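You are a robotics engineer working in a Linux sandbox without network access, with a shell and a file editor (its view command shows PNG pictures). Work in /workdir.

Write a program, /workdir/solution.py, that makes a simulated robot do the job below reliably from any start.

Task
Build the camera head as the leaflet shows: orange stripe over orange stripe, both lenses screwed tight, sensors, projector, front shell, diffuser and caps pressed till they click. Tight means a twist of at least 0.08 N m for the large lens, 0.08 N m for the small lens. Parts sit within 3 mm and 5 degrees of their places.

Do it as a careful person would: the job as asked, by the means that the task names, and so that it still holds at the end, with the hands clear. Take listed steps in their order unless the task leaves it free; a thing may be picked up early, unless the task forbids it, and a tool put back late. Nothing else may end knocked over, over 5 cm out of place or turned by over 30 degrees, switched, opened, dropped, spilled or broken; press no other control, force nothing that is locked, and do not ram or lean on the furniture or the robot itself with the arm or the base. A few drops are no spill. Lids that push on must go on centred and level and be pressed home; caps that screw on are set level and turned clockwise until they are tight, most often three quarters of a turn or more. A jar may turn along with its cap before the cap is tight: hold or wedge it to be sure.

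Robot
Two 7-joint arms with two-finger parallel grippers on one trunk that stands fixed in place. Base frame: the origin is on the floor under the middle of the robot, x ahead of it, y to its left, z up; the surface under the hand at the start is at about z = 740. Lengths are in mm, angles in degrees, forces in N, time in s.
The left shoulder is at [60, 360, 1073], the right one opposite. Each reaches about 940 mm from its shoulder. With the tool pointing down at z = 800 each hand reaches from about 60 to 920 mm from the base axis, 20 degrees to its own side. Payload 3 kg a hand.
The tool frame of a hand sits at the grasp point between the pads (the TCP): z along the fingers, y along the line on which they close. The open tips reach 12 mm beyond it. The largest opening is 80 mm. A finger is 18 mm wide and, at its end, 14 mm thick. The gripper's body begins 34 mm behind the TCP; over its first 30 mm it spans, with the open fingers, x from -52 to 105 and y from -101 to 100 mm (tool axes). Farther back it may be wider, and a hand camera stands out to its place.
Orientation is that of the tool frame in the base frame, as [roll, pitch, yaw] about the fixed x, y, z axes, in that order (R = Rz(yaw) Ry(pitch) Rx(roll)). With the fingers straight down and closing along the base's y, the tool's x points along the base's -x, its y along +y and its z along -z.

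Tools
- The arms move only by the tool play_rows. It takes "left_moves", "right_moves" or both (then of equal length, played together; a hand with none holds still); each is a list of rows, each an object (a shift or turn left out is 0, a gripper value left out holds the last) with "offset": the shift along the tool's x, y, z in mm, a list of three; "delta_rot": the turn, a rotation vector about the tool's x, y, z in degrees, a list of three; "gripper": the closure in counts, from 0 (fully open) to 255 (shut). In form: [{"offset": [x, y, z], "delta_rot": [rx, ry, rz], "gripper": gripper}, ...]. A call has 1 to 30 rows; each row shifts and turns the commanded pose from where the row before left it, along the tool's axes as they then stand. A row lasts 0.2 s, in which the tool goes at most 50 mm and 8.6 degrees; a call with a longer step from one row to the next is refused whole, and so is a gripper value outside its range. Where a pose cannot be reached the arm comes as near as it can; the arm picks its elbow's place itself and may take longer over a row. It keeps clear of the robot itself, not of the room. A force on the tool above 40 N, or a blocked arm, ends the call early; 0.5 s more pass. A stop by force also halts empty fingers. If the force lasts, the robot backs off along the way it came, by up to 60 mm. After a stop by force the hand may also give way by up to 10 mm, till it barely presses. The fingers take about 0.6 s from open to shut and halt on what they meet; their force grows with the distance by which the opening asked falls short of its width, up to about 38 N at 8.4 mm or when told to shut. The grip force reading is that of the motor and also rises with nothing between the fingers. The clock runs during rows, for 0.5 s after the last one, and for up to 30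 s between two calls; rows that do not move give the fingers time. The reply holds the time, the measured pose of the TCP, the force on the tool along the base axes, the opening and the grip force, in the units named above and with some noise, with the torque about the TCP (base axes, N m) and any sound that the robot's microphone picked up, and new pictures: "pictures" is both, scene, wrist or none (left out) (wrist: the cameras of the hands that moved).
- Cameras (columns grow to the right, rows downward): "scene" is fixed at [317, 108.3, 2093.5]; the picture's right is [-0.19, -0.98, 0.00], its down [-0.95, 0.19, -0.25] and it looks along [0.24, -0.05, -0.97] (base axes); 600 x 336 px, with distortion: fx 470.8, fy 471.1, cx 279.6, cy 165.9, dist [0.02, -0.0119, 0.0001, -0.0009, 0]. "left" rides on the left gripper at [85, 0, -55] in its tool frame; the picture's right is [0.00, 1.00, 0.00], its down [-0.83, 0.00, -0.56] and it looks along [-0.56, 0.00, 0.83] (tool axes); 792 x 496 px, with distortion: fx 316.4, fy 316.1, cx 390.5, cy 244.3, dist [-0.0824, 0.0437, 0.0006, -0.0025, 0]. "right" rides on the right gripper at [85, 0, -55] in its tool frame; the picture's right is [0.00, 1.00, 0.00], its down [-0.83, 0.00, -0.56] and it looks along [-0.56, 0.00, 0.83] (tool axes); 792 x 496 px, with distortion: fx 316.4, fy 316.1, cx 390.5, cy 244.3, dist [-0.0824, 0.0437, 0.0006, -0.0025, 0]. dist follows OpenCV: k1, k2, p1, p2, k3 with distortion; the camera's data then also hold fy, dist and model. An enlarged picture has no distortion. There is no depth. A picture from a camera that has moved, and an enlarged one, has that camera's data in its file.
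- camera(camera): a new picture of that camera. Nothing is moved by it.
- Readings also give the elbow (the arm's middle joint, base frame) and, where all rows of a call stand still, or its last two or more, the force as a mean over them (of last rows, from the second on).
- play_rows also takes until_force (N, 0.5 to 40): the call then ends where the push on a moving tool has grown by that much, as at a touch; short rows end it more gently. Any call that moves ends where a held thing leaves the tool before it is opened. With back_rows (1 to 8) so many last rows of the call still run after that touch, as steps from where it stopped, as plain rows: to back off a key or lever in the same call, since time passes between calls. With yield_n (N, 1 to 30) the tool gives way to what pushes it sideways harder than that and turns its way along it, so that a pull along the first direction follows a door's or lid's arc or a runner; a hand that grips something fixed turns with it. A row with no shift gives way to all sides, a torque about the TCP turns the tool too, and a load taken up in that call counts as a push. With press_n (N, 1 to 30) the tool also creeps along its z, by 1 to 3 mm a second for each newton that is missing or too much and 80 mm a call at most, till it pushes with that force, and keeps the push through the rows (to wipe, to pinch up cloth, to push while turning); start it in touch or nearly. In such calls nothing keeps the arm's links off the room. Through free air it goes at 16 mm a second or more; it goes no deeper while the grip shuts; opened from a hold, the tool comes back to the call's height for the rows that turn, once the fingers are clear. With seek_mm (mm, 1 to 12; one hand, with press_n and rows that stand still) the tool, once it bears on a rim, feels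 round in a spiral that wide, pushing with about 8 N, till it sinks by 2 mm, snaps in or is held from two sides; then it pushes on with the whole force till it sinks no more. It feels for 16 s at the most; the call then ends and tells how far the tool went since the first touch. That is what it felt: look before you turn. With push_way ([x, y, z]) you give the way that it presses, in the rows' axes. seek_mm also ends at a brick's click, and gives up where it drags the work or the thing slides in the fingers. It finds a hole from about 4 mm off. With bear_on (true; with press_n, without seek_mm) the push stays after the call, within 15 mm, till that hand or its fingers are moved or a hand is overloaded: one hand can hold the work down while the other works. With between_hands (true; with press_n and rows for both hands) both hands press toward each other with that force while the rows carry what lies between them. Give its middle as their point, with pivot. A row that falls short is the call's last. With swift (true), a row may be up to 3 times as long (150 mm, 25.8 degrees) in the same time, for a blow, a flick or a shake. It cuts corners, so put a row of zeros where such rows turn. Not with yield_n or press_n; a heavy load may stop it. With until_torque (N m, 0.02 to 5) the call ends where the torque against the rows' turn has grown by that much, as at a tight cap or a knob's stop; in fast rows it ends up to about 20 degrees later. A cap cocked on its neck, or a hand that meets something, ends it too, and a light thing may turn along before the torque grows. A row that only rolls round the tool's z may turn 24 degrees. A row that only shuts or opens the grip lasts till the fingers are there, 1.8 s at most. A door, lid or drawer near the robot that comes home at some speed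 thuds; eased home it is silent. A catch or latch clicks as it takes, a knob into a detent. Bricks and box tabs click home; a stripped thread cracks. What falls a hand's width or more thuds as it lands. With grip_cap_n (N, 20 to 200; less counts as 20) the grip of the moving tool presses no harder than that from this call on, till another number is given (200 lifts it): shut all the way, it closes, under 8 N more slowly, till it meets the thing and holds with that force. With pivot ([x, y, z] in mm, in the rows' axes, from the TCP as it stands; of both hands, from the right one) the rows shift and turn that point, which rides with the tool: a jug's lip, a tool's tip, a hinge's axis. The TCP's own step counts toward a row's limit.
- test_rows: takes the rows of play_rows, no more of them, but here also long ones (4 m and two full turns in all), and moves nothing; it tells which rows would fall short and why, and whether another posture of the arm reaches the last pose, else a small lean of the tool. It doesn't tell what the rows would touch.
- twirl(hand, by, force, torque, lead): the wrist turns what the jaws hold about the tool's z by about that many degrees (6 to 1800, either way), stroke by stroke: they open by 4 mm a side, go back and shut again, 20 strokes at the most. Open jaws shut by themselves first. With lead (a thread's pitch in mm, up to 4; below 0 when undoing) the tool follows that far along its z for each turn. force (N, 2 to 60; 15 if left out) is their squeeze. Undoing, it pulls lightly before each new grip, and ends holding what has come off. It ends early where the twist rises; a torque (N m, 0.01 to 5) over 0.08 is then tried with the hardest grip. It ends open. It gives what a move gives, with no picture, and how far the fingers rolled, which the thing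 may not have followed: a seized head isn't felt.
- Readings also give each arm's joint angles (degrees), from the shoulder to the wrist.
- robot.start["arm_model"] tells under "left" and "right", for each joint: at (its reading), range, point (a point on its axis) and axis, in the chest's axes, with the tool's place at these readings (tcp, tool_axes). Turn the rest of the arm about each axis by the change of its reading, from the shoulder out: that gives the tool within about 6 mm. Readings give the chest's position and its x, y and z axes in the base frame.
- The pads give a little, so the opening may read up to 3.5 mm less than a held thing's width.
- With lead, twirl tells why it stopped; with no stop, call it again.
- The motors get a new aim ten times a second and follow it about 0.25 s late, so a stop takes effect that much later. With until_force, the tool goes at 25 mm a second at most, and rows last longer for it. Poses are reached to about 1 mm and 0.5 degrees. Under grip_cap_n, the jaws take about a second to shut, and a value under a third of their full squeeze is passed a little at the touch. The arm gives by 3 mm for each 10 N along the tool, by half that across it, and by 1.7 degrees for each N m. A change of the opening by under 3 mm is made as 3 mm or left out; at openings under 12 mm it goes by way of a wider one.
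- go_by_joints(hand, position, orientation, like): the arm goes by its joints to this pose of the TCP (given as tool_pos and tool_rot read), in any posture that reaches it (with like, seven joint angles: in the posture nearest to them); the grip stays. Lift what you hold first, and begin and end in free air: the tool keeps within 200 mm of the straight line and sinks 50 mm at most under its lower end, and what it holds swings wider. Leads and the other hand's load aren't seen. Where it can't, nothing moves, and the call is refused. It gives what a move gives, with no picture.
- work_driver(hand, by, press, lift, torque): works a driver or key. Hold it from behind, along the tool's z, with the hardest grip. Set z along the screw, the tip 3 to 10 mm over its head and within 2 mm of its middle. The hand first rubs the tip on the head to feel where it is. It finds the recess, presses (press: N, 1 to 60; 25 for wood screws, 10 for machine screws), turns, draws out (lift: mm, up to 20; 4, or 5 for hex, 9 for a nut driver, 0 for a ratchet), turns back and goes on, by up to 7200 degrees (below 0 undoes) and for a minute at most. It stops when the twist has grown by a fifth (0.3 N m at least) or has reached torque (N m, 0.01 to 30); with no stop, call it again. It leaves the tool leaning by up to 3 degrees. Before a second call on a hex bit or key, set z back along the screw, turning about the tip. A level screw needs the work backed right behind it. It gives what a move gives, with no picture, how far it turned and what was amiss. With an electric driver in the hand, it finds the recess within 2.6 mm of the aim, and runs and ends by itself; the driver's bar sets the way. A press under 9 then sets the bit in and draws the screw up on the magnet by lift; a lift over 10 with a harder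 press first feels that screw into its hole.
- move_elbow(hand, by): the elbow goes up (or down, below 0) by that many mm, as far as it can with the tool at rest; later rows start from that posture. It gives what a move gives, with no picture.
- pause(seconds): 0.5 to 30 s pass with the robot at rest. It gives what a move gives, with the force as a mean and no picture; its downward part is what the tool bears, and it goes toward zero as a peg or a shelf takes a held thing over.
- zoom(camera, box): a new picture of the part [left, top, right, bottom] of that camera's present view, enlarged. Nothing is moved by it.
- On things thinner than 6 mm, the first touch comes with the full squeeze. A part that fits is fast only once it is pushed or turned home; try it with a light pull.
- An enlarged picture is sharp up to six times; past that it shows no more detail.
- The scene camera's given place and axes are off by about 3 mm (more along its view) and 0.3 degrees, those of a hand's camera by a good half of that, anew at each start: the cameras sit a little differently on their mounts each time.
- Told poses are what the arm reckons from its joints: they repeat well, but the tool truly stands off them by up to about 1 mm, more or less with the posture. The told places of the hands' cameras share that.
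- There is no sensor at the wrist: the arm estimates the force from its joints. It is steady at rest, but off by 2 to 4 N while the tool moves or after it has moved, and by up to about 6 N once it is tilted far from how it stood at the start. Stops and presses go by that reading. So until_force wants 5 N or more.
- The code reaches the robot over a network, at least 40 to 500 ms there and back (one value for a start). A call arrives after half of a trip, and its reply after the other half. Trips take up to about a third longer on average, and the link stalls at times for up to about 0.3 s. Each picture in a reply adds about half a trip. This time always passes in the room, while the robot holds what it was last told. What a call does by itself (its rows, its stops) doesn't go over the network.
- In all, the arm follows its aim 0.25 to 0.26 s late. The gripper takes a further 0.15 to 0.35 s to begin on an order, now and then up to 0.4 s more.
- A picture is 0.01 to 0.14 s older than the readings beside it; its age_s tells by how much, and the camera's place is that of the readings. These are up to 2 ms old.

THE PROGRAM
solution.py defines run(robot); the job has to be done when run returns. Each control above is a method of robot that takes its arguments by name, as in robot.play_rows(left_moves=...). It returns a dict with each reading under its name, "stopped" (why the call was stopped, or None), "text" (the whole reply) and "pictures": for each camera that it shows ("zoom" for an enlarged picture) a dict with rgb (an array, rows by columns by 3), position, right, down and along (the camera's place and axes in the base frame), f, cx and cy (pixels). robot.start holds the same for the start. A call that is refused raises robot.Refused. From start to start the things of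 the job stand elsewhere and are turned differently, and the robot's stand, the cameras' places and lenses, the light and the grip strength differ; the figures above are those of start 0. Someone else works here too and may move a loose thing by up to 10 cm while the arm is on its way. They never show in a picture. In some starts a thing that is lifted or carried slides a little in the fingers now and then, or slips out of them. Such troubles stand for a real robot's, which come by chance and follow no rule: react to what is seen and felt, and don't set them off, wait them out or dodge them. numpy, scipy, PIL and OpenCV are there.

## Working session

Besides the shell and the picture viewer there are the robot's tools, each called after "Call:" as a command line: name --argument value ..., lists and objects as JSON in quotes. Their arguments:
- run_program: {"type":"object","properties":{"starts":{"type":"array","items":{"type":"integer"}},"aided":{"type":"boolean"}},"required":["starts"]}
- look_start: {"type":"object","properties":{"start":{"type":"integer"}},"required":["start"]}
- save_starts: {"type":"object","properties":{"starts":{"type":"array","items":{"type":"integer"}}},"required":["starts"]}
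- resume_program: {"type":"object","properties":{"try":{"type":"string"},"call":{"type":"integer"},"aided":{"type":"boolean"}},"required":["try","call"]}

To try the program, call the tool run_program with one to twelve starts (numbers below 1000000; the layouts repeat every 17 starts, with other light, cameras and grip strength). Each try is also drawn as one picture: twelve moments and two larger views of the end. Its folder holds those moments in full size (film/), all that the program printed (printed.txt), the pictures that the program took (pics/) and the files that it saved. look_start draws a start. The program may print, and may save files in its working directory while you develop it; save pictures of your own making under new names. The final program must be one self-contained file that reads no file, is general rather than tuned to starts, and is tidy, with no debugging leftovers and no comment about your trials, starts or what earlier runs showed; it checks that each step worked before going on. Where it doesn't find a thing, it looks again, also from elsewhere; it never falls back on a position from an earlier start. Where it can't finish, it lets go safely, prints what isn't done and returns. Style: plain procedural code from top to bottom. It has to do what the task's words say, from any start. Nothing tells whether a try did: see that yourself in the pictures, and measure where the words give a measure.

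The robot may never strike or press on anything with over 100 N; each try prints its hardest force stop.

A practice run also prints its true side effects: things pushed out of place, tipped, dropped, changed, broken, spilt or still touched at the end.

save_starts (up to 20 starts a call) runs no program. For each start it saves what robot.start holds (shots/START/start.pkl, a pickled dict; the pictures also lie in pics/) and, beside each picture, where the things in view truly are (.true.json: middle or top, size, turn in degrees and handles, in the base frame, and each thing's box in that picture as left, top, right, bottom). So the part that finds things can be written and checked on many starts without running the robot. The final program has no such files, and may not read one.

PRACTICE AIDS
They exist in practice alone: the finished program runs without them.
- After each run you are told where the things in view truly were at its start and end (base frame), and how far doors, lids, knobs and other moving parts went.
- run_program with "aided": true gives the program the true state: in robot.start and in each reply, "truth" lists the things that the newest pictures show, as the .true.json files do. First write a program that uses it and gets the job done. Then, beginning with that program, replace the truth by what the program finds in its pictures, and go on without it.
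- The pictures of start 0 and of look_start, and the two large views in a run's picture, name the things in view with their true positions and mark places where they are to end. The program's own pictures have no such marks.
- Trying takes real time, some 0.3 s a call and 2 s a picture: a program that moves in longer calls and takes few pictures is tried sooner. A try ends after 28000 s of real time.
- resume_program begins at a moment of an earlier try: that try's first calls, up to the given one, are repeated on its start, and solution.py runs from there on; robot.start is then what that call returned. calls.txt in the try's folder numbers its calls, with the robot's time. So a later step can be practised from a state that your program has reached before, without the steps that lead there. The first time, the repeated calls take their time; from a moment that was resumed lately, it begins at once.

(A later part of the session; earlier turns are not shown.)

```bash
cd /workdir && cat src/d_motion.py src/e_find.py src/e_plan.py
```

```text
# ---------------------------------------------------------------- the arms and the room that they have

HANDS = ('left', 'right')
SIDE = {'left': 1, 'right': -1}
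MOUNT = frame((85, 0, -55), 0, -np.degrees(np.arctan2(85, 125))) @ frame(yaw=90)
# Palm, camera with its stalk, the box opposite, and the wrist, in the tool frame.
BODY = np.array([box(22, 101, -70, -34), box(30, 104, -110, -70), box(13, 14, -88, -51, (87, 0)), box(6, 14, -80, -57, (105, 0)),
                 box(25, 5, -104, -72, (52, 0)), box(14, 17, -86, -47, (-39, 0)), box(40, 42, -148, -105, (-32, 48)),
                 box(48, 48, -260, -105)], float)
BODY_CORNERS = outline(BODY)
GIVE = 0.3  # mm per N along the tool


def other(hand):
    return 'right' if hand == 'left' else 'left'


def reading(hand, key):
    return S['reply'][f'{hand}_{key}']


def measured(hand):
    T = frame(reading(hand, 'tool_pos'))
    T[:3, :3] = Rotation.from_euler('xyz', reading(hand, 'tool_rot'), degrees=True).as_matrix()
    return T


def bearing(hand, T):
    d = T[:3, 3] - S['shoulder'][hand]
    return np.degrees(np.arctan2(d[1], d[0]))


def wrist_turn(hand, T):
    """The tool's yaw against the arm's bearing, counted from the middle of the last joint's range."""
    return wrap(yaw_of(T) - bearing(hand, T) + 45 * SIDE[hand])


def stretch(hand, T):
    """How far the wrist is from the shoulder at this pose of the tool; the straight arm spans 719 mm."""
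    axis = T[:3, 2]
    d = T[:3, 3] - 207 * axis - S['shoulder'][hand]
    return norm(d - 88 * unit(d - axis * (d @ axis)))


def in_reach(hand, T, spare=0.0):
    return 260 < stretch(hand, T) < 708 - spare and abs(wrist_turn(hand, T)) < 156 - spare


def drawn_in(hand, T, distance):
    return frame(-distance * frame(yaw=bearing(hand, T))[:3, 0]) @ T


def obstacles(*but):
    """Points in all that stands on the table."""
    but += S['held'][:1] if S['held'] else ()
    return np.vstack([S['leaflet']] + [apply(T, filled(solids_of(name))) for name, T in S['at'].items() if name not in but])


def distance(points, solids, T):
    """The least distance of the points from the solids at the pose T, up to 40 mm."""
    points = apply(inv(T), points)
    middle = np.c_[solids[:, :2], solids[:, 4:6].mean(1)]
    half = np.c_[solids[:, 2:4], np.ptp(solids[:, 4:6], axis=1) / 2]
    points = points[((points > (middle - half).min(0) - 40) & (points < (middle + half).max(0) + 40)).all(1)]
    return norm(np.maximum(np.abs(points[:, None] - middle) - half, 0), axis=2).min(initial=40)


def room(T, gap, points):
    """How far the hand stays from the points, and its body from the table."""
    above_table = apply(T, BODY_CORNERS)[:, 2].min() - TABLE
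    return min(distance(points, hand_solids(gap)[1:], T), distance(points, BODY, T), above_table)


# ---------------------------------------------------------------- moving


def counts(gap):
    return int(np.clip(round(255 * (1 - gap / 80)), 0, 255))


def play(hand, rows, **options):
    """Plays the rows; tells whether they ran to their end."""
    for i in range(0, len(rows), 30):
        S['reply'] = S['robot'].play_rows(**{f'{hand}_moves': rows[i:i + 30]}, **options)
        S['clicked'] |= 'snap' in S['reply']['text'] or 'click' in S['reply']['text']
        if S['reply']['stopped']:
            log('stopped', S['reply']['stopped'], quiet='until_force' in options and 'changed by as much' in S['reply']['stopped'])
            S['aim'][hand] = measured(hand)
            return False
    return True


def set_gap(hand, gap):
    if not play(hand, [{'gripper': counts(gap)}]):
        play(hand, [{'gripper': counts(gap)}])


def between(hand, a, b, step):
    """Poses from a to b on a straight line, turning the way that the wrist allows; b alone if the two are the same."""
    turn = wrist_turn(hand, b) + bearing(hand, b) - wrist_turn(hand, a) - bearing(hand, a)
    rest = untwist(inv(frame(yaw=turn) @ a) @ b)[3:]
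    n = int(max(1, np.ceil(norm(b[:3, 3] - a[:3, 3]) / step), np.ceil((abs(turn) + norm(rest)) / 8.4)))
    poses = []
    for s in np.arange(1, n + 1) / n:
        T = frame(yaw=s * turn) @ a @ twist(np.r_[0, 0, 0, s * rest])
        T[:3, 3] = a[:3, 3] + s * (b[:3, 3] - a[:3, 3])
        poses.append(T)
    return poses


def path(hand, stops, step):
    return [stops[0]] + [T for a, b in zip(stops, stops[1:]) for T in between(hand, a, b, step)]


def move(hand, *targets, step=40.0, **options):
    """Goes through the targets in straight lines; tells whether nothing stopped it."""
    poses = path(hand, [S['aim'][hand], *targets], step)
    steps = [untwist(inv(a) @ b) for a, b in zip(poses, poses[1:])]
    S['aim'][hand] = poses[-1]
    return play(hand, [{'offset': d[:3].tolist(), 'delta_rot': d[3:].tolist()} for d in steps], **options)


def go(hand, *targets, step=40.0):
    """A move through free air that comes to rest at each target; tells whether it got there.

    Rows count from the pose that was last commanded, which readings show only with some scatter; so the aim is
    drawn a part of the way toward the reading, and all the way if the hand ends wide of it."""
    for _ in range(2):
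        if not move(hand, *[T for T in targets for _ in range(2)], step=step):
            return False
        error = untwist(inv(targets[-1]) @ measured(hand))
        wide = max(norm(error[:3]), 2 * norm(error[3:]))
        S['aim'][hand] = targets[-1] @ twist(error * (1 if wide > 1.8 else 0.3))
        if wide <= 1.8:
            return True
        log('wide', hand, error.round(1), round(stretch(hand, targets[-1])), round(wrist_turn(hand, targets[-1])), targets[-1], reading(hand, 'joint angles'), S['reply']['text'][-300:].split('\n')[-1], quiet=wide < 4)
        targets = targets[-1:]
    return wide < 4


def lower(hand, T, step):
    """Goes straight down to T, or till it touches something; gives how far above T it ends."""
    if not move(hand, T, step=step, until_force=8) and 'measured one' not in S['reply']['stopped']:
        S['aim'][hand] = at_height(T, measured(hand)[2, 3])
    return measured(hand)[2, 3] - T[2, 3]


def route(hand, goal):
    """Stops on a way to the goal, up, across and down, that keeps the hand and its load clear and within reach."""
    start, points, gap = S['aim'][hand], obstacles(), reading(hand, 'finger_gap')
    load = (solids_of(S['held'][0]), S['held'][1]) if S['held'] else None
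    lowest = max(start[2, 3], goal[2, 3])
    if norm(start[:2, 3] - goal[:2, 3]) > 100:
        lowest = max(lowest, TABLE + 55 + (norm(load[1][:3, 3]) if load else 70))
    best = None
    for z, pull in itertools.product(lowest + np.arange(0, 240, 15), (0, 120)):
        a, b = at_height(start, z), at_height(goal, z)
        stops = [a, *[drawn_in(hand, T, pull) for T in (a, b) if pull and T[0, 3] > 600], b]
        poses = path(hand, stops, 20)
        clear = min(min(room(T, gap, points), distance(points, load[0], T @ load[1]) if load else 40) for T in poses)
        merit = min(clear, 12) - max(0, max(stretch(hand, T) for T in poses) - 712)
        if best is None or merit > best[0] + 1:
            best = merit, stops
        if merit >= 12:
            break
    log('route', round(best[0], 1), quiet=best[0] > 6)
    stops = [start, *best[1], goal]
    return [b for a, b in zip(stops, stops[1:]) if norm(untwist(inv(a) @ b)) > 1] or [goal]


def travel(hand, goal):
    """Clears the other hand out of the way, then goes to the goal; tells whether it got there."""
    park(other(hand))
    S['parked'].discard(hand)
    return go(hand, *route(hand, goal), goal, step=30 if S['held'] else 45)


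def park(hand):
    if hand not in S['parked']:
        go(hand, *route(hand, tool_pose((380, 440 * SIDE[hand], TABLE + 230))), step=45)
        S['parked'].add(hand)


# ---------------------------------------------------------------- the hand cameras


def snap(hand, points=None):
    """A picture without distortion, enlarged on the points if some are given."""
    lens_data = S['robot'].start['pictures'][hand]
    size = np.array(lens_data['rgb'].shape[1::-1], float)
    low, high = np.zeros(2), size
    tool = measured(hand)
    if points is not None:
        uv = np.clip(project(dict(lens_data, T=tool @ S['mount'][hand]), points), 0, size)
        half = size * np.clip((np.ptp(uv, axis=0) / size).max() * 0.53, 1 / 12, 0.5)
        middle = np.clip((uv.max(0) + uv.min(0)) / 2, half, size - half)
        low, high = middle - half, middle + half
    picture = S['robot'].zoom(camera=hand, box=[int(v) for v in np.r_[low, high]])['pictures']['zoom']
    axes = np.stack([picture['right'], picture['down'], picture['along']], 1)
    tool[:3, :3] = Rotation.from_matrix(axes @ MOUNT[:3, :3].T).as_matrix()
    tone = cv2.GaussianBlur(np.sqrt(picture['rgb'].astype(np.float32) + 8) * 20, (0, 0), 0.9)
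    return {'rgb': picture['rgb'], 'tone': tone, 'f': picture['f'], 'cx': picture['cx'], 'cy': picture['cy'],
            'T': tool @ S['mount'][hand], 'tool': tool, 'fingers': (hand_solids(reading(hand, 'finger_gap')), tool)}


def calibrate(hand):
    """Finds how the camera sits on its mount from where it sees the finger pads at two openings."""
    views = []
    for gap in (72, 14):
        set_gap(hand, gap)
        gap = reading(hand, 'finger_gap')
        pic = snap(hand, apply(measured(hand), outline([box(16, gap / 2 + 18, -8, 14)])))
        views.append((dict(pic, T=MOUNT), finger_pads(gap), []))
    guess = twist(search_edges(*views[0][:2], frame(), [], frame(), np.array([6.0, 6, 6, 0, 0, 0])))
    T, matched = fit(views, guess, np.zeros(6), (4, 4, 4, 0.15, 0.15, 0.15), guess @ frame(MOUNT[:3, 3]))
    S['mount'][hand] = inv(T) @ MOUNT
    log('calibrated', hand, round(matched, 2), (S['mount'][hand][:3, 3] - MOUNT[:3, 3]).round(2))
    return matched > 0.75


# ---------------------------------------------------------------- looking for the parts, and measuring them

VIEWPOINTS = [(690, 200), (550, 330), (400, 200), (690, -200), (550, -330), (400, -200),
              (560, -60), (700, -420), (330, -400), (300, 60), (700, 420), (330, 400), (740, 30)]


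def look_down(x, y):
    """A wide picture of the table from about 300 mm above this place."""
    hand = 'left' if y > 0 else 'right'
    T = tool_pose((x + 72, y, TABLE + 260), 0, 12)
    while stretch(hand, T) > 700:
        T = drawn_in(hand, T, 15)
    set_gap(hand, 0)
    travel(hand, T)
    return snap(hand)


def find(names, first=(), least=0):
    """Looks from more and more places till these parts are found; from the least number also for the leaflet."""
    known = [name for name in S['at'] if name not in names and name not in S['lost']]
    seen, edge, found = [], [], {}
    for count, (x, y) in enumerate([*first, *VIEWPOINTS], 1):
        pic = look_down(x, y)
        if count <= least:
            edge += white_edge(pic)
            S['leaflet'] = leaflet_points(edge)
        for may_be in sightings(pic, names):
            name = max(may_be, key=lambda n: may_be[n][0])
            place = middle_of(name, may_be[name][1])[None]
            if all(distance(place, solids_of(n), S['at'][n]) > 6 for n in known):
                seen.append(may_be)
        found = identify(seen, names)
        if count >= least and all(name in found and found[name][0] > 0.72 - 0.03 * count for name in names):
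            break
    for name, (score, T) in found.items():
        S['at'][name] = T
        S['lost'].discard(name)
        S['turned'].discard(name)
        log('found', name, round(score, 2), T, count)
    return len(found) == len(names) and (BASE not in names or check_stripe())


def find_again(name):
    """Looks for a part that is not where it was, first around that place."""
    near = [S['at'][name][:2, 3] + shift for shift in ((-70, 0), (-30, 130), (-30, -130))]
    return find([name], near)


def around(solids, T, margin):
    """Corner points of a box that holds the solids with a margin."""
    corners, margins = outline(solids), np.array([margin, margin, margin / 3])
    return apply(T, list(itertools.product(*zip(corners.min(0) - margins, corners.max(0) + margins))))


def covers(pic, but):
    """All that may hide the named part in the picture."""
    poses = {name: T for name, T in S['at'].items() if name != BASE and name not in S['lost']}
    if but != BASE:
        poses.update({name: seat_of(name) for name in S['fitted']})
    if S['held']:
        poses[S['held'][0]] = pic['tool'] @ S['held'][1]
    return [pic['fingers']] + [(PARTS[name]['model']['solids'], T) for name, T in poses.items() if name != but]


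def inspect(hand, name, either_way=False):
    """Takes a close picture of a part and measures its place; gives the picture, or None if the part is not there."""
    pic = snap(hand, around(solids_of(name), S['at'][name], 12))
    T, matched = recognise(pic, name, S['at'][name], covers(pic, name), 8, 7 if upright(S['at'][name]) else 16, either_way)
    log('inspect', name, round(matched, 2), T, untwist(inv(S['at'][name]) @ T)[[0, 1, 5]].round(1), keep=pic if matched < 0.65 else None)
    if matched < 0.55:
        S['lost'].add(name)
        return None
    S['at'][name] = at_height(T, S['at'][name][2, 3])
    return pic


def open_views(hand, T, shifts):
    """Those of the tool's poses, shifted level from T away from its camera and sideways, that it can take."""
    points, axes = obstacles(), frame(yaw=yaw_of(T))[:3, :2]
    poses = [frame(axes @ shift) @ T for shift in shifts]
    return [P for P in poses if in_reach(hand, P) and room(P, reading(hand, 'finger_gap'), points) > 8]


def check_stripe():
    """Looks at the back shell's long sides till its stripe shows, which tells its ends apart."""
    for height, yaw, hand in itertools.product((110, 160), (90, -90), sorted(HANDS, key=lambda h: h in S['parked'])):
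        T = S['at'][BASE] @ tool_pose((0, 0, height), yaw) @ frame((35, 0, 0))
        if in_reach(hand, T, 10) and room(T, 0, obstacles()) > 12:
            set_gap(hand, 0)
            pic = travel(hand, T) and inspect(hand, BASE, either_way=True)
            log('stripe', pic and round(mark_shows(pic, BASE, S['at'][BASE]), 3), keep=pic or None)
            if pic and mark_shows(pic, BASE, S['at'][BASE]) > 0.015:
                S['lost'].discard(BASE)
                return True
    return False


def seen_in_hand(hand):
    """The held part's pose in the tool frame as the camera sees it, or None."""
    name, held = S['held']
    pic = snap(hand, around(solids_of(name), measured(hand) @ held, 8))
    T, matched = fit([(pic, model_of(name), [pic['fingers']])], pic['tool'] @ held,
                     (5, 0, 5, 0, 9, 0), (5, 0.3, 5, 0.3, 9, 0.3), pic['tool'])
    log('in hand', round(matched, 2), untwist(inv(pic['tool']) @ T @ inv(held))[[0, 2, 4]].round(2), keep=pic if matched < 0.65 else None)
    return inv(pic['tool']) @ T if matched > 0.55 else None


# ---------------------------------------------------------------- choosing grips and places

TILTS = (0, 8, -8, 15, -15, 22, -22, 30, -28, 38)
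# A part that has tipped over is taken at this tilt and set down at a quarter turn more; with the TCP this high
# the hand's body clears the table at both.
RIGHTING_TILT, RIGHTING_HEIGHT = -35, 20.5


def width(name, G):
    """The part's width between the pads with the grip G, which is the tool's pose in the part's frame."""
    return PARTS[name]['size'][0 if abs(G[0, 1]) > 0.7 else 1]


def tip_depth(tilt):
    return 12 * np.cos(np.radians(tilt)) + 9 * abs(np.sin(np.radians(tilt)))


def grip(name, yaw, tilt):
    """A grip from above; a tilted tool stands higher, so that its tips reach no lower."""
    x, z = PARTS[name]['grip']
    return tool_pose((x, 0, max(z, solids_of(name)[:, 5].max() - 28) + max(tip_depth(tilt) - 12, 0)), yaw, tilt)


def side_grips(name, T, tilts):
    """Grips on a part that rests at T on its side or on its head, with the camera toward the end that is to come up."""
    middle = middle_of(name, T)
    if lying(T):
        yaws, half_length = [np.degrees(np.arctan2(T[1, 2], T[0, 2]))], PARTS[name]['size'][2] / 2
    else:
        yaws, half_length = yaw_of(T) + np.arange(0, 360, min(PARTS[name]['turn'], 180) or 15), PARTS[name]['size'][0] / 2
    grips = []
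    for yaw, tilt in itertools.product(yaws, tilts):
        ahead, z = (RIGHTING_HEIGHT - half_length, RIGHTING_HEIGHT) if tilt == RIGHTING_TILT else (1, tip_depth(tilt) + 2)
        grips.append(inv(T) @ frame(middle, yaw) @ tool_pose((max(ahead, 0), 0, max(TABLE + z - middle[2], 0)), 180, tilt))
    return grips


def let_go_height(name):
    """The circuit board is let go on its pins just above its seat, where the fingers still clear the walls."""
    return 2.3 if name == 'circuit board' else 0.0


def strain(hand, T, gap, points, least):
    """How awkward the pose is, the more so if it has failed before; infinite if it is out of reach or leaves the
    hand less than the least room."""
    if not in_reach(hand, T, 4) or not in_reach(hand, raised(T, 50), 4):
        return np.inf
    clear = room(T, gap, points)
    if clear < least:
        return np.inf
    turn = abs(wrist_turn(hand, T))
    failures = sum(h == hand and norm(untwist(inv(P) @ T)) < 25 for h, P in S['failed'])
    return (max(stretch(hand, T) - 675, 0) / 2 + max(turn - 120, 0) / 2 + turn / 30 + abs(tilt_of(T))
            + 3 * max(least + 7 - clear, 0) + 35 * failures)


def pick_strain(hand, name, T, G, points):
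    """The strain of a grip on the part at T, with a small price on a change of hand or yaw, so that plans last."""
    change = 6 if hand in S['parked'] else min(abs(wrap(yaw_of(T @ G) - yaw_of(S['aim'][hand]))) / 10, 5)
    return strain(hand, T @ G, width(name, G) + 9, points, 3) + change


def best_seat(hand, name, G, points):
    """The least strain with which the hand brings the part to its seat with this grip, and the part's turn there."""
    is_round = PARTS[name]['turn'] == 0
    options = [(np.inf, 0)]
    for turn in range(0, 360, 15 if is_round else max(PARTS[name]['turn'], 180)):
        T = raised(seat_of(name, turn), let_go_height(name)) @ G
        askew = abs(wrap(yaw_of(T) - yaw_of(S['at'][BASE]), 180)) if is_round else 0
        if askew < 38:
            options.append((strain(hand, T, width(name, G) + 7, points, 2 if is_round else 0.1) + askew / 6, turn))
    return min(options)


def fitting_grips(name):
    """The grips with which the part can go in: a lens needs an upright tool, a part that clicks nearly so."""
    yaws = (90, -90) if name == 'heat block' else (0, 180) if PARTS[name]['turn'] else range(0, 360, 15)
    tilts = TILTS[:1 if 'lens' in name else 3 if PARTS[name]['clicks'] else 7]
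    return [grip(name, yaw, tilt) for tilt in tilts for yaw in yaws]


def seat_in_reach(name):
    points = obstacles(name)
    return any(best_seat(hand, name, G, points)[0] < np.inf for G in fitting_grips(name) for hand in HANDS)


def fitting_plan(name, T, points):
    """The best (cost, hand, grip) that takes the part from the pose T to its seat."""
    best = np.inf, None, None
    for G, hand in itertools.product(fitting_grips(name), HANDS):
        cost = pick_strain(hand, name, T, G, points) + (3 * abs(tilt_of(G)) if PARTS[name]['clicks'] else 0)
        if cost < best[0]:
            best = min(best, (cost + best_seat(hand, name, G, points)[0], hand, G), key=cost_of)
    return best


def lifting_plan(name, T, grips, points):
    """The best (cost, hand, grip) out of these grips that lifts the part from the pose T."""
    return min(((pick_strain(hand, name, T, G, points), hand, G) for hand in HANDS for G in grips), key=cost_of)


def next_plan(name, T, points):
    """The plan that fits the part, or turns it up if it has tipped over."""
    if upright(T):
        return fitting_plan(name, T, points)
    return lifting_plan(name, T, side_grips(name, T, [RIGHTING_TILT]), points)


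def fetching_plan(name, T, points):
    """The plan that just lifts the part, to set it down in a better place."""
    if not upright(T):
        return lifting_plan(name, T, side_grips(name, T, (0, -10, 10, -20, 20, 30)), points)
    yaws = range(0, 360, 15 if PARTS[name]['turn'] == 0 else 90 if PARTS[name]['size'][0] < 60 else 180)
    return lifting_plan(name, T, [grip(name, yaw, tilt) for yaw in yaws for tilt in TILTS], points)


def cost_of(plan):
    return plan[0]


def choose(name):
    """What to do next with the part: (whether it goes straight to its seat or is turned up, hand, grip), or None."""
    points, T = obstacles(name), S['at'][name]
    plan, direct = next_plan(name, T, points), True
    if plan[0] > 90:
        cost, hand, G = fetching_plan(name, T, points)
        if cost + (1000 if name in S['set down'] else 60) < plan[0]:
            plan, direct = (cost, hand, G), False
    log('plan', name, direct, round(plan[0], 1), plan[1], None if plan[2] is None else (round(yaw_of(plan[2])), round(tilt_of(plan[2]))))
    return (direct, *plan[1:]) if plan[0] < np.inf else None


def will_be_hemmed_in(name):
    """Whether the growing assembly will leave the hand no room to take this part when its turn comes."""
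    before = list(PARTS)[:list(PARTS).index(name)]
    points = np.vstack([obstacles(name, *before)] + [apply(seat_of(n), filled(PARTS[n]['model']['solids'])) for n in before])
    return fetching_plan(name, S['at'][name], points)[0] == np.inf


def ends_in_reach(T):
    """Whether both ends of the back shell at the pose T are well within reach of a hand that points down."""
    return all(any(in_reach(hand, T @ tool_pose((x, 0, 40), yaw), 25) for hand in HANDS for yaw in (0, 180))
               for x in (-78, 78))


def free_place(hand, name, G, rest):
    """A pose on the table where the hand can set the part down on this rest, and go on from there; or None."""
    points = obstacles(name)
    radius = norm(apply(rest, outline(solids_of(name)))[:, :2], axis=1).max()
    grid = np.array([(x, y, TABLE) for x in range(380, 740, 20) for y in range(-320, 321, 20)], float)
    clear = KDTree(points[:, :2]).query(grid[:, :2])[0] - radius
    near = S['aim'][hand][:2, 3] if name == BASE else (S['at'][BASE][:2, 3] + (520, 0)) / 2
    order = np.argsort(norm(grid[:, :2] - near, axis=1) + 6 * np.maximum(55 - clear, 0))
    best = np.inf, None
    for k, i in enumerate(order[clear[order] > (-25 if radius > 60 else 15)][::3]):
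        if any(norm(P[:2, 3] - grid[i, :2]) < 50 for _, P in S['failed']):
            continue
        for turn in (0, 25, -25, 50, -50, 75, -75, 100, -100, 125, -125, 150, -150, 180):
            T = frame(grid[i], yaw_of(S['aim'][hand]) - yaw_of(rest @ G) + turn) @ rest
            cost = strain(hand, T @ G, width(name, G) + 12, points, 4) - abs(tilt_of(T @ G)) + k + abs(turn) / 20
            if abs(tilt_of(T @ G)) > 40:  # a hand that leans this far must point away from its shoulder
                cost += max(abs(wrap(yaw_of(T @ G) - bearing(hand, T) - 180)) - 20, 0) * 2
            if cost < best[0] and distance(points, solids_of(name), T) > 15:
                if name == BASE:
                    cost += abs(turn) if ends_in_reach(T) else np.inf
                elif name == S['step'] or not upright(T):
                    cost += next_plan(name, T, points)[0]
                best = min(best, (cost, T), key=cost_of)
        if best[0] < k + 45:
            break
    return best[1]
```

```bash
cd /workdir && cat src/f_task.py src/z_log.py
```

```text
# ---------------------------------------------------------------- taking a part and setting it down


def holds(hand):
    """Whether the part is still between the fingers; one that is not counts as lost on the hand's last way."""
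    if S['held']:
        name, held = S['held']
        if abs(reading(hand, 'finger_gap') - width(name, inv(held))) < 5:
            S['held at'] = measured(hand)
            return True
        log('DROPPED', name, reading(hand, 'finger_gap'), measured(hand), S['held at'])
        S['at'][name], S['held'] = frame((*(S['held at'] + measured(hand))[:2, 3] / 2, TABLE)), None
        S['lost'].add(name)
        set_gap(hand, max(reading(hand, 'finger_gap') + 8, 20))
        go(hand, raised(measured(hand), 60))
    return False


def take(hand, name, G):
    """Measures the part from above and from between the fingers, then grips it; tells whether it holds it."""
    before = S['at'][name]
    T, points = before @ G, obstacles(name)
    gap = width(name, G) + max((9, 12, 16), key=lambda play: min(room(T, width(name, G) + play, points), 10) + play / 100)
    set_gap(hand, gap)
    level = tool_pose(T[:3, 3] + 75 * Z, yaw_of(T))
    if not travel(hand, [*open_views(hand, level, [(55, 0), (25, 0), (0, 0)]), raised(T, 75)][0]):
        S['failed'].append((hand, T))
        return False
    above = inspect(hand, name, either_way=name != BASE)
    T = S['at'][name] @ G
    if not above or norm(untwist(inv(before) @ S['at'][name])[3:]) > 20 or room(T, gap, points) < 1.5 or not in_reach(hand, T):
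        return False
    there = travel(hand, raised(T, 58)) and (lower(hand, T, 5) < 1.5 or lower(hand, T, 2) < 1.5)
    if there:
        pic = snap(hand, around(solids_of(name), S['at'][name], 8))
        views = [(view, covers(view, name)) for view in (pic, above)]
        turn = free_turn(name, before, 2)
        there = fit_level(views[:1], model_of(name), S['at'][name], 3, turn)[1] > 0.5
        both = fit_level(views, model_of(name), S['at'][name], 1, turn, 0.7)[0]
        log('at grip', there, (both - S['at'][name])[:3, 3].round(2), keep=None if there else pic)
    if not there:
        log('NOT THERE', name, measured(hand), T)
        S['lost'].add(name)
        S['failed'].append((hand, T))
        go(hand, raised(S['aim'][hand], 70))
        return False
    T = both @ G
    go(hand, T)
    set_gap(hand, 0)
    # The pads centre the part and square it up; along them it stays where it was.
    d = untwist(inv(T) @ measured(hand))
    S['held'] = name, twist(np.array([-d[0], 0, -d[2], 0, -d[4], 0])) @ inv(G)
    S['taken at'] = S['at'].pop(name) if name != BASE else S['at'][name]
    S['held at'], S['seen'] = T, S['held'][1]
    log('gripped', reading(hand, 'finger_gap'), reading(hand, 'grip_force'))
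    if not holds(hand):
        S['failed'].append((hand, T))
        return False
    follow_slide(hand, first=True)
    go(hand, raised(T, 25), step=10)
    return holds(hand)


def follow_slide(hand, first=False):
    """Looks whether the part has slid in the fingers and takes that up; tells whether its pose there is known.

    Small differences at the first look are the camera's own, and later looks are compared with that one."""
    now = seen_in_hand(hand)
    if now is None:
        return False
    name, held = S['held']
    slide = now @ inv(S['seen'])
    d = untwist(slide)
    if norm(d[:3]) > (1.2 if first else 0.8) or abs(d[4]) > 1.4:
        log('SLID', name, d.round(1), first)
        S['held'], S['seen'] = (name, slide @ held), now
    elif first:
        S['seen'] = now
    return True


def release(hand, play=7):
    """Takes the push off the part, opens the fingers and lifts them clear."""
    name, held = S['held']
    move(hand, measured(hand), step=3)
    set_gap(hand, width(name, inv(held)) + play)
    S['held'] = None
    go(hand, raised(S['aim'][hand], 25), raised(S['aim'][hand], 65), step=20)


def set_down(hand, turn_up=False):
    """Sets the held part down on a free place, else where it came from; with turn_up after a quarter turn."""
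    name, held = S['held']
    rest = resting(name, S['taken at'] @ inv(held) @ frame(pitch=90 * turn_up) @ held)
    for last in (False, False, True):
        T = None if last or BASE in S['lost'] else free_place(hand, name, inv(S['held'][1]), rest)
        log('set down', name, T)
        T = S['taken at'] if T is None else T
        there = travel(hand, raised(T @ inv(S['held'][1]), 30))
        if holds(hand) and there:
            follow_slide(hand)
            goal = raised(T @ inv(S['held'][1]), -0.7)
            there = go(hand, raised(goal, 12), step=10) and (lower(hand, goal, 2) < 4 or lower(hand, goal, 1) < 4)
        if not holds(hand):
            return
        if there or last:
            release(hand, 12)
            S['at'][name] = T
            S['set down'].add(name)
            return
        S['failed'].append((hand, T @ inv(held)))
        go(hand, raised(measured(hand), 40))


def move_aside(name):
    """Lifts a part and sets it down in a better place; tells whether a hand could get at it."""
    for _ in range(4):
        if name in S['lost'] and not find_again(name):
            return False
        cost, hand, G = fetching_plan(name, S['at'][name], obstacles(name))
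        log('aside', name, round(cost, 1))
        if cost == np.inf:
            return False
        if take(hand, name, G):
            set_down(hand)
            return True
    return False


# ---------------------------------------------------------------- putting a part in

# Where a part that meets the rim of its seat is tried next, along and across the pads.
SHIFTS = [(0, 0), (0, 0.7), (0, -0.7), (0.8, 0), (-0.8, 0), (0.8, 0.8), (-0.8, -0.8), (-0.8, 0.8), (0.8, -0.8),
          (0, 1.4), (0, -1.4), (1.6, 0.4), (-1.6, -0.4), (1.6, -0.4), (-1.6, 0.4)]
HARDEST_PUSH = 35


def hover(name, turn):
    """The tool's pose with the held part over its seat, clear of all that is built."""
    return at_height(seat_of(name, turn), TABLE + solids_of(BASE)[:, 5].max() + 18) @ inv(S['held'][1])


def measure_seat(hand, name, turn):
    """Measures the part that takes this one up from two places, and ends over it; gives the seat's pose, or None."""
    if PARTS[name]['size'][0] > 100:  # a long part hides all that is under it
        looks = open_views(hand, raised(hover(name, turn), 25), [(0, 75), (0, -75), (0, 110), (0, -110)])[:2]
    else:
        looks = open_views(hand, raised(hover(name, turn), 15), [(55, 0), (30, 0), (0, 50), (0, -50), (-40, 0)])[:1] + [None]
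    pics = []
    for look in looks:
        if not travel(hand, hover(name, turn) if look is None else look):
            return None
        pic = inspect(hand, BASE) if not pics or look is not None else snap(hand, around(solids_of(name), seat_of(name), 28))
        if pic is None:
            return None
        pics.append(pic)
    if not pics:
        return None
    base = PARTS[name]['base']
    T, matched = fit_level([(pic, covers(pic, base)) for pic in pics], model_of(base), seat_of(base), 1.2,
                           free_turn(base, frame(), 0.6), 0.7)
    log('seat', round(matched, 2), untwist(inv(seat_of(base)) @ T)[[0, 1, 2, 5]].round(2), keep=pics[-1] if matched < 0.65 else None)
    if matched < 0.5 or looks[-1] is not None and not travel(hand, hover(name, turn)):
        return None
    return T @ inv(PARTS[base]['seat']) @ PARTS[name]['seat'] @ frame(yaw=turn)


def enter(hand, name, seat, shifts):
    """Lowers the held part into its seat, with these shifts in turn while it meets the rim; tells whether it is in."""
    p = PARTS[name]
    for count, shift in enumerate(shifts):
        if count % 3 == 0 and not follow_slide(hand) and count == 0:
            return False
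        goal = frame(frame(yaw=yaw_of(S['aim'][hand]))[:3, :2] @ shift) @ seat @ inv(S['held'][1])
        if 'lens' in name and (abs(S['held'][1][0, 3]) > 1.3 or abs(tilt_of(goal)) > 2):
            return False  # it would wobble round the tool's axis
        if 'bumper' in name and count == 0:  # passes the shell's top edge on the outside
            outside = frame(2.2 * seat[:3, 0]) @ goal
            go(hand, raised(outside, 52), step=10)
            lower(hand, raised(outside, 44), 2)
        go(hand, raised(goal, p['rim'] + 3), step=12)
        error = (measured(hand) - goal)[:2, 3]
        bottom = let_go_height(name) or -4.5
        height = lower(hand, raised(goal, bottom), 2.0 if 'bumper' in name else 1.2) + bottom
        if p['entered'] < height < p['rim'] - 5:  # a long guide that rubs
            height = lower(hand, raised(goal, bottom), 1.2) + bottom
        log('touch', shift, round(height, 2), error.round(2), (measured(hand) - goal)[:2, 3].round(2), np.array(reading(hand, 'force')), S['clicked'])
        if not holds(hand) or height < -3.7:
            return False
        if height < p['entered']:
            return True
        move(hand, at_height(S['aim'][hand], goal[2, 3] + p['rim'] + 3), step=8)
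    return False


def press(hand, most):
    """Pushes straight down, step by step, till a click is heard or the push is at its most.

    The arm gives askew under load, so the aim yields to the sideways force that grows with the push."""
    at_touch = np.array(reading(hand, 'force'))
    for _ in range(16):
        force = np.array(reading(hand, 'force'))
        spare = most - force[2]
        if S['clicked'] or spare < 2:
            break
        step = np.r_[0.12 * (force - at_touch)[:2], -min(2.2, GIVE * spare)]
        if not move(hand, frame(step) @ S['aim'][hand], step=1.3):
            break
    log('pressed', np.array(reading(hand, 'force')), round((measured(hand) - S['aim'][hand])[2, 3], 1), S['clicked'])


def push_home(hand, name):
    """Presses on the part's top with the fingers shut."""
    top = seat_of(name) @ frame((PARTS[name]['grip'][0], 0, PARTS[name]['size'][2] + 12))
    T = tool_pose(top[:3, 3], yaw_of(S['aim'][hand]))
    set_gap(hand, 0)
    if travel(hand, raised(T, PARTS[name]['rim'] + 12)):
        lower(hand, raised(T, -3), 1.5)
        press(hand, HARDEST_PUSH if PARTS[name]['clicks'] else 12)
        move(hand, measured(hand), step=3)
        go(hand, raised(T, 65), step=20)


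def twirl(hand, by, torque):
    """Turns what is between the fingers clockwise; tells whether the twist rose to this torque."""
    S['reply'] = S['robot'].twirl(hand=hand, by=by, force=25, torque=torque, lead=1.0)
    S['aim'][hand] = measured(hand)
    log('twirl', measured(hand), [l for l in S['reply']['text'].split('\n') if not l.startswith(('left', 'right', 'clock', 'chest'))])
    return 'torque asked' in (S['reply']['stopped'] or '')


def screw(hand):
    """Runs the lens down its thread, then tightens it well beyond the twist asked for; tells whether it is tight."""
    return any(twirl(hand, 800, 0.12) and twirl(hand, 40, 0.24) for _ in range(4))


def height_over_seat(hand, name):
    """How far the part stands above its seat as the camera sees it, from two places if need be; or None."""
    for look in [None, *open_views(hand, raised(S['aim'][hand], 10), [(40, 0), (0, 50), (0, -50), (-40, 0)])[:1]]:
        if look is not None:
            travel(hand, look)
        pic = snap(hand, np.vstack([around(solids_of(BASE), S['at'][BASE], 8), around(solids_of(name), seat_of(name), 8)]))
        T, matched = fit_level([(pic, covers(pic, BASE) + [(solids_of(name), seat_of(name))])], model_of(BASE), S['at'][BASE], 7, 7)
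        if matched > 0.6:
            S['at'][BASE] = at_height(T, TABLE)
        seat = seat_of(name)
        T, found = fit([(pic, model_of(name), covers(pic, name))], seat, (0, 0, 7, 0, 0, 0), (0.05, 0.05, 5, 0.1, 0.1, 0.1))
        log('seated', name, round(matched, 2), round(found, 2), untwist(inv(seat) @ T)[2].round(2), S['at'][BASE], keep=pic if min(found, matched) < 0.65 else None)
        if found > 0.5:
            return (T - seat)[2, 3]
    return None


def make_fast(hand, name, seat):
    """Presses or screws the part home, lets go and checks it; one that is not home counts as loose again."""
    clicks, tight = PARTS[name]['clicks'], True
    if clicks:
        press(hand, HARDEST_PUSH)
    elif 'lens' in name:
        tight = screw(hand)
    log('home', name, round((measured(hand) @ S['held'][1] - seat)[2, 3], 2), S['clicked'])
    release(hand)
    height = height_over_seat(hand, name)
    if not S['clicked'] if clicks else 'lens' not in name and (height is None or height > 2.2):
        log('PUSH HOME')
        push_home(hand, name)
        height = height_over_seat(hand, name)
    if S['clicked'] if clicks else tight and height is not None and abs(height) < 2.2:
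        return True
    log('NOT HOME', name, height)
    S['at'][name] = raised(seat_of(name), height or 0)
    if height is None:
        S['lost'].add(name)
    return False


def put_in(hand, name, G):
    """Brings the held part to its seat and makes it fast; tells whether it is."""
    turn = best_seat(hand, name, G, obstacles())[1]
    seat = measure_seat(hand, name, turn)
    if not holds(hand):
        return False
    S['clicked'] = False
    # A sensor's slot is hidden, and fits its connector one way in two: what meets the rim at first is turned.
    keyed = PARTS[name]['turn'] == 90
    if seat is not None and enter(hand, name, seat, SHIFTS[:3] if keyed and name not in S['turned'] else SHIFTS):
        return make_fast(hand, name, seat)
    if S['held'] and seat is not None:
        go(hand, hover(name, turn), step=12)
    if S['held'] and seat is not None and keyed:
        S['held'], S['seen'] = (name, S['held'][1] @ frame(yaw=90)), S['seen'] @ frame(yaw=90)
        S['taken at'] = S['taken at'] @ frame(yaw=90)
        S['turned'].add(name)
    else:
        S['failed'].append((hand, seat_of(name, turn) @ G))
    return False


def build_in(name):
    """Takes one step after another till the part is in its seat; tells whether it is."""
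    for _ in range(16):
        if not all(find_again(lost) for lost in (BASE, name) if lost in S['lost']):
            return False
        if not seat_in_reach(name):
            if not move_aside(BASE):
                return False
            continue
        step = choose(name)
        if step is None:
            beside = [n for n in S['at'] if n not in (name, BASE) and norm((S['at'][n] - S['at'][name])[:2, 3]) < 160]
            if not any(move_aside(n) for n in sorted(beside, key=lambda n: norm((S['at'][n] - S['at'][name])[:2, 3]))):
                return False
            continue
        direct, hand, G = step
        if take(hand, name, G):
            if direct and upright(S['taken at']) and put_in(hand, name, G):
                return True
            if holds(hand):
                set_down(hand, turn_up=direct and not upright(S['taken at']))
    return False


def start(robot):
    S.update({'robot': robot, 'reply': robot.start, 'at': {}, 'fitted': [BASE], 'held': None, 'clicked': False, 'failed': [],
              'lost': set(), 'parked': set(), 'set down': set(), 'turned': set(), 'leaflet': np.zeros((0, 3))})
    S['aim'] = {hand: measured(hand) for hand in HANDS}
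    S['mount'] = {hand: MOUNT for hand in HANDS}
    S['shoulder'] = {hand: np.add(robot.start['chest position'], robot.start['arm_model'][hand]['point'][0]) for hand in HANDS}
    for hand in HANDS:
        park(hand)
        calibrate(hand)


def run(robot):
    start(robot)
    if find(list(PARTS), least=6):
        for name in list(PARTS)[1:]:
            S['step'], S['failed'] = name, []
            log('=====', name, *[np.round(reading(h, 'joint angles')) for h in HANDS])
            for later in [n for n in S['at'] if n not in (BASE, name)]:
                if will_be_hemmed_in(later):
                    move_aside(later)
            if not build_in(name):
                break
            S['fitted'].append(name)
    for hand in HANDS:
        park(hand)
    print('not done:', [name for name in PARTS if name not in S['fitted']])


def log(*items, quiet=False, keep=None):
    if quiet:
        return
    out = []
    for v in items:
        if isinstance(v, np.ndarray) and v.shape == (4, 4):
            v = f'({v[0, 3]:.1f} {v[1, 3]:.1f} {v[2, 3]:.1f} y{yaw_of(v):.1f}' + (f' lean{lean_of(v):.0f})' if 3 < lean_of(v) < 170 else ')')
        elif isinstance(v, np.ndarray):
            v = '[' + ' '.join(f'{x:g}' for x in v.ravel() + 0.0) + ']'
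        out.append(str(v))
    if keep is not None:
        import pickle
        S['kept'] = S.get('kept', 0) + 1
        out.append(f"#{S['kept']}")
        pickle.dump(({k: v for k, v in keep.items() if k not in ('tone', 'masks')}, {k: v for k, v in S.items() if k in ('at', 'fitted', 'held', 'lost')}), open(f"kept{S['kept']}.pkl", 'wb'))
    if items[0] in ('=====',):
        import pickle
        pickle.dump({k: v for k, v in S.items() if k not in ('robot', 'reply')}, open(f"state_{int(S['reply']['clock'])}.pkl", 'wb'))
    with open('log.txt', 'a') as f:
        f.write(f"{S['reply']['clock']:.0f} " + ' '.join(out) + '\n')
```

```bash
cd /workdir && ls runs | tail -20 && ls runs/025_*121* && cat runs/025_*121*/log.txt | sed -n '/===== first bumper/,$p' | cut -c1-260
```

```text
017_start112
018_start112
019_start112
020_start105
021_start102
022_start105
023_start105
024_start105
025_start119
025_start120
025_start121
025_start123
025_start124
025_start126
025_start128
025_start129
025_start130
025_start132
025_start133
025_start135
calls.txt
film
film.png
kept1.pkl
kept2.pkl
kept3.pkl
kept4.pkl
kept5.pkl
kept6.pkl
kept7.pkl
log.txt
pics
printed.txt
solution.py
state_115.pkl
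state_148.pkl
state_186.pkl
state_222.pkl
state_307.pkl
state_359.pkl
state_424.pkl
state_48.pkl
359 ===== first bumper [11 -34 -28 165 -21 48 2] [-1 51 36 85 -34 55 -44]
359 plan first bumper False 1.1 right (0, 0)
365 inspect first bumper 0.99 (563.9 -50.7 740.0 y93.4) [-0.1 0.1 0.2]
370 at grip True [0.02 -0.06 0.65]
373 gripped 47.6 36.6
373 in hand 0.84 [-5.51 2.81 6.9]
373 SLID first bumper [-5.5 0.1 2.8 0.3 6.9 -0.2] True
375 set down first bumper (580.0 -20.0 740.0 y143.5)
378 in hand 0.84 [-2.36 0.75 3.22]
378 SLID first bumper [-2.4 0 0.7 0.1 3.2 0] False
386 plan first bumper True 22.4 right (180, 0)
393 inspect first bumper 0.99 (581.6 -21.4 740.0 y143.1) [-2.2 0.2 -0.4]
398 at grip True [-0.06 0.02 0.35]
402 gripped 47.6 36.9
402 in hand 0.87 [-0.97 0.22 1.18]
408 inspect back shell 0.9 (696.0 -38.0 740.0 y87.9) [0.5 0.6 0.1]
411 seat 0.91 [0.12 0.07 -0.17 0.18]
411 in hand 0.82 [-0.52 0.01 1.03]
421 touch (0, 0) 0.52 [0.3 -0.37] [-0.1 -0.77] [0.3 -0.8 1.8] False
421 home first bumper 0.52 False
425 seated first bumper 0.86 0.71 -0.9 (696.3 -37.5 740.0 y88.2)
425 ===== second bumper [11 -34 -28 165 -21 48 2] [-8 45 34 96 -32 50 -48]
425 plan second bumper True 63.8 right (0, -8)
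432 inspect second bumper 0.94 (766.5 -13.2 740.0 y-37.1) [0.7 0 -0.3]
437 at grip True [-0.11 0.33 0.44]
440 gripped 47.6 36.6
440 in hand 0.7 [-3.29 1.78 -1.79]
440 SLID second bumper [-3.3 0 1.8 0.3 -1.8 -0.1] True
447 inspect back shell 0.97 (696.0 -38.3 740.0 y88.0) [-0.8 0.2 -0.2]
450 seat 0.94 [0.01 -0.17 -0.05 0.11]
450 in hand 0.82 [-1.52 -0.53 10.3]
450 SLID second bumper [-1.5 0.1 -0.5 0.3 10.3 -0.2] False
456 touch (0, 0) 40.9 [0.16 0.28] [-0.24 0.18] [0.8 0.5 1.1] False
459 touch (0, 0.7) 42.1 [-0.34 -0.04] [-0.14 0.06] [0 2.8 1.4] False
463 touch (0, -0.7) 41.1 [-0.94 0.81] [-0.74 0.51] [1.8 1 3.5] False
463 in hand 0.84 [1.03 0.96 -9.8]
463 SLID second bumper [1 0 1 0.1 -9.8 0] False
467 touch (0.8, 0) 39.93 [-0.7 1.38] [0 1.08] [0.2 3 1.4] False
471 touch (-0.8, 0) 39.73 [-0.14 -0.13] [0.36 -0.23] [-1.5 -0.4 1.7] False
475 touch (0.8, 0.8) 39.63 [0.6 -1.65] [0.6 -1.35] [0.7 1.7 2.2] False
476 in hand 0.82 [-1.29 -0.7 9.72]
476 SLID second bumper [-1.3 0.2 -0.7 0.1 9.7 0] False
479 touch (-0.8, -0.8) 42.07 [0.64 -1.45] [0.84 -1.65] [1.1 0.9 2.2] False
486 touch (-0.8, 0.8) 19.47 [0.54 -1.31] [-0.66 0.19] [0.7 2.5 1.2] False
495 touch (0.8, -0.8) 0.97 [-0.02 -0.85] [-0.32 1.15] [3.7 3.5 2.1] False
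495 home second bumper 0.97 False
498 seated second bumper 0.5 0.43 5.61 (696.0 -38.3 740.0 y88.0) #4
501 seated second bumper 0.87 0.3 -6.37 (694.6 -42.9 740.0 y88.3) #5
501 PUSH HOME
530 pressed [0.1 1.8 2] -0.4 False
533 seated second bumper 0.91 0.23 -4.19 (694.5 -48.1 740.0 y88.5) #6
536 seated second bumper 1.0 0.66 -6.43 (694.5 -48.1 740.0 y88.4)
536 NOT HOME second bumper -6.428482682851836
536 plan second bumper True 32.9 right (0, 0)
539 inspect second bumper 0.5 (691.3 34.2 736.6 y88.0) [4.2 5.5 -0.4] #7
550 found second bumper 0.86 (699.3 50.0 748.0 y88.5 lean90) 1
550 plan second bumper True 60.2 left (-180, 55)
556 inspect second bumper 0.98 (700.5 92.8 748.0 y-91.6 lean90) [0 -0.1 0]
556 plan second bumper False 14.9 right (-180, 90)
567 inspect second bumper 0.99 (699.5 49.2 748.0 y88.3 lean90) [0 0.2 0]
567 plan second bumper True 61.2 left (-180, 55)
579 inspect second bumper 0.98 (700.4 92.8 748.0 y-91.6 lean90) [0 0.4 0]
579 plan second bumper False 14.8 right (-180, 90)
590 inspect second bumper 0.97 (699.3 49.3 748.0 y88.3 lean90) [0 0.1 0]
590 plan second bumper True 61.2 left (-180, 55)
600 inspect second bumper 1.0 (700.6 92.7 748.0 y-91.6 lean90) [0 0 0]
600 plan second bumper False 14.9 right (-180, 90)
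611 inspect second bumper 0.98 (699.8 49.3 748.0 y88.3 lean90) [0 0.4 0]
611 plan second bumper True 61.2 left (-180, 55)
622 inspect second bumper 1.0 (700.3 93.1 748.0 y-91.5 lean90) [0 0.7 0]
622 plan second bumper False 14.9 right (-180, 90)
632 inspect second bumper 0.98 (699.8 49.1 748.0 y88.3 lean90) [0 0.6 0]
632 plan second bumper True 61.2 left (-180, 55)
643 inspect second bumper 0.97 (700.3 92.9 748.0 y-91.5 lean90) [0 0.8 0]
643 plan second bumper False 14.8 right (-180, 90)
653 inspect second bumper 0.99 (699.5 49.2 748.0 y88.3 lean90) [0 0.4 0]
653 plan second bumper True 61.2 left (-180, 55)
664 inspect second bumper 1.0 (700.4 92.9 748.0 y-91.5 lean90) [0 0.3 0]
664 plan second bumper False 14.9 right (-180, 90)
675 inspect second bumper 0.98 (699.5 49.4 748.0 y88.3 lean90) [0 0.2 0]
675 plan second bumper True 61.2 left (-180, 55)
686 inspect second bumper 0.82 (700.4 92.8 748.0 y-91.5 lean90) [0 0.3 0]
686 plan second bumper False 14.8 right (-180, 90)
697 inspect second bumper 0.98 (699.5 49.1 748.0 y88.3 lean90) [0 0.3 0]
```

```bash
cd /workdir && cat k.py mont.py dev.py | head -120; ls runs/025_start121/pics | wc -l; ls runs/025_start121/pics | head; grep -n "zoom" runs/025_start121/calls.txt | awk '{print}' | sed -n '60,90p' | cut -c1-150
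```

```text
# k.py run n [names...]: overlay of kept pictures
import sys,pickle
exec(open('/workdir/dev.py').read())
def kept(run,n):
    pic,st=pickle.load(open(f'/workdir/runs/{run}/kept{n}.pkl','rb'))
    pic['tone']=cv2.GaussianBlur(np.sqrt(pic['rgb'].astype(np.float32)+8)*20,(0,0),0.9)
    S.update(st); return pic
for f in ('d_motion','e_find','e_plan'): exec(open(f'/workdir/src/{f}.py').read())
def log(*a,**k): pass
if __name__=='__main__':
    ims=[]
    for n in sys.argv[2].split(','):
        pic=kept(sys.argv[1],n); im=None
        for name in sys.argv[3:]:
            T=S['at'][name] if name in S['at'] else seat_of(name)
            o=overlay(pic,model_of(name),T,covers(pic,name),sc=1); im=o if im is None else np.maximum(im,o)
            print(n,name,len(visible_edges(pic,model_of(name),T,covers(pic,name),T)[0]))
        ims.append(cv2.resize((pic['rgb'] if im is None else im)[::-1,::-1],(640,400)))
    while len(ims)%2: ims.append(ims[0]*0)
    Image.fromarray(np.vstack([np.hstack(ims[i:i+2]) for i in range(0,len(ims),2)])).save('pics/a.png')
import sys,glob
from PIL import Image
# mont.py cols scale rot files...
cols=int(sys.argv[1]); sc=float(sys.argv[2]); rot=int(sys.argv[3]); f=sys.argv[4:]
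ims=[Image.open(x).convert('RGB').rotate(rot) for x in f]
w=int(max(i.width for i in ims)*sc); h=int(max(i.height for i in ims)*sc)
W=Image.new('RGB',(w*cols,h*((len(f)+cols-1)//cols)))
for i,x in enumerate(ims): W.paste(x.resize((int(x.width*sc),int(x.height*sc)),Image.LANCZOS),((i%cols)*w,(i//cols)*h))
W.save('pics/a.png'); print(W.size)
# offline helpers on top of src a..c
import json,cv2,numpy as np
from PIL import Image
for f in ('a_geometry','b_models','c_fit','c_see'): exec(open(f'/workdir/src/{f}.py').read())
def load(path):
    j=json.load(open(path+'.json')); rgb=np.array(Image.open(path+'.png').convert('RGB'))
    T=frame(j['position']); T[:3,:3]=Rotation.from_matrix(np.stack([j['right'],j['down'],j['along']],1)).as_matrix()
    tone=cv2.GaussianBlur(np.sqrt(rgb.astype(np.float32)+8)*20,(0,0),0.9)
    return dict(rgb=rgb,tone=tone,f=j['f'],cx=j['cx'],cy=j['cy'],T=T)
def overlay(pic,model,T,covers=(),sc=2,gain=1.0):
    im=cv2.resize(np.clip(pic['rgb']*gain,0,255).astype(np.uint8),None,fx=sc,fy=sc,interpolation=cv2.INTER_CUBIC)
    uv=visible_edges(pic,model,T,list(covers),T)[0]
    for u,v in uv: cv2.circle(im,(int((u+.5)*sc*16-8),int((v+.5)*sc*16-8)),20,(255,255,0),-1,cv2.LINE_AA,4)
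    return im
210
000_left.json
000_left.png
000_right.json
000_right.png
000_scene.json
000_scene.png
003_zoom.json
003_zoom.png
006_zoom.json
006_zoom.png
213:213 336.9 s zoom
215:215 339.7 s zoom
217:217 342.5 s zoom
230:230 359.5 s zoom
233:233 364.7 s zoom
236:236 370.2 s zoom
239:239 373.4 s zoom
242:242 378.5 s zoom
250:250 393.2 s zoom
253:253 398.7 s zoom
256:256 401.8 s zoom
259:259 408.4 s zoom
261:261 410.8 s zoom
262:262 411.1 s zoom
270:270 425.0 s zoom
273:273 432.1 s zoom
276:276 437.3 s zoom
279:279 440.4 s zoom
282:282 447.2 s zoom
284:284 449.6 s zoom
285:285 449.9 s zoom
297:297 463.6 s zoom
308:308 476.1 s zoom
321:321 498.6 s zoom
323:323 500.9 s zoom
346:346 533.5 s zoom
348:348 535.7 s zoom
351:351 539.5 s zoom
355:355 549.7 s zoom
358:358 556.4 s zoom
362:362 567.5 s zoom
```

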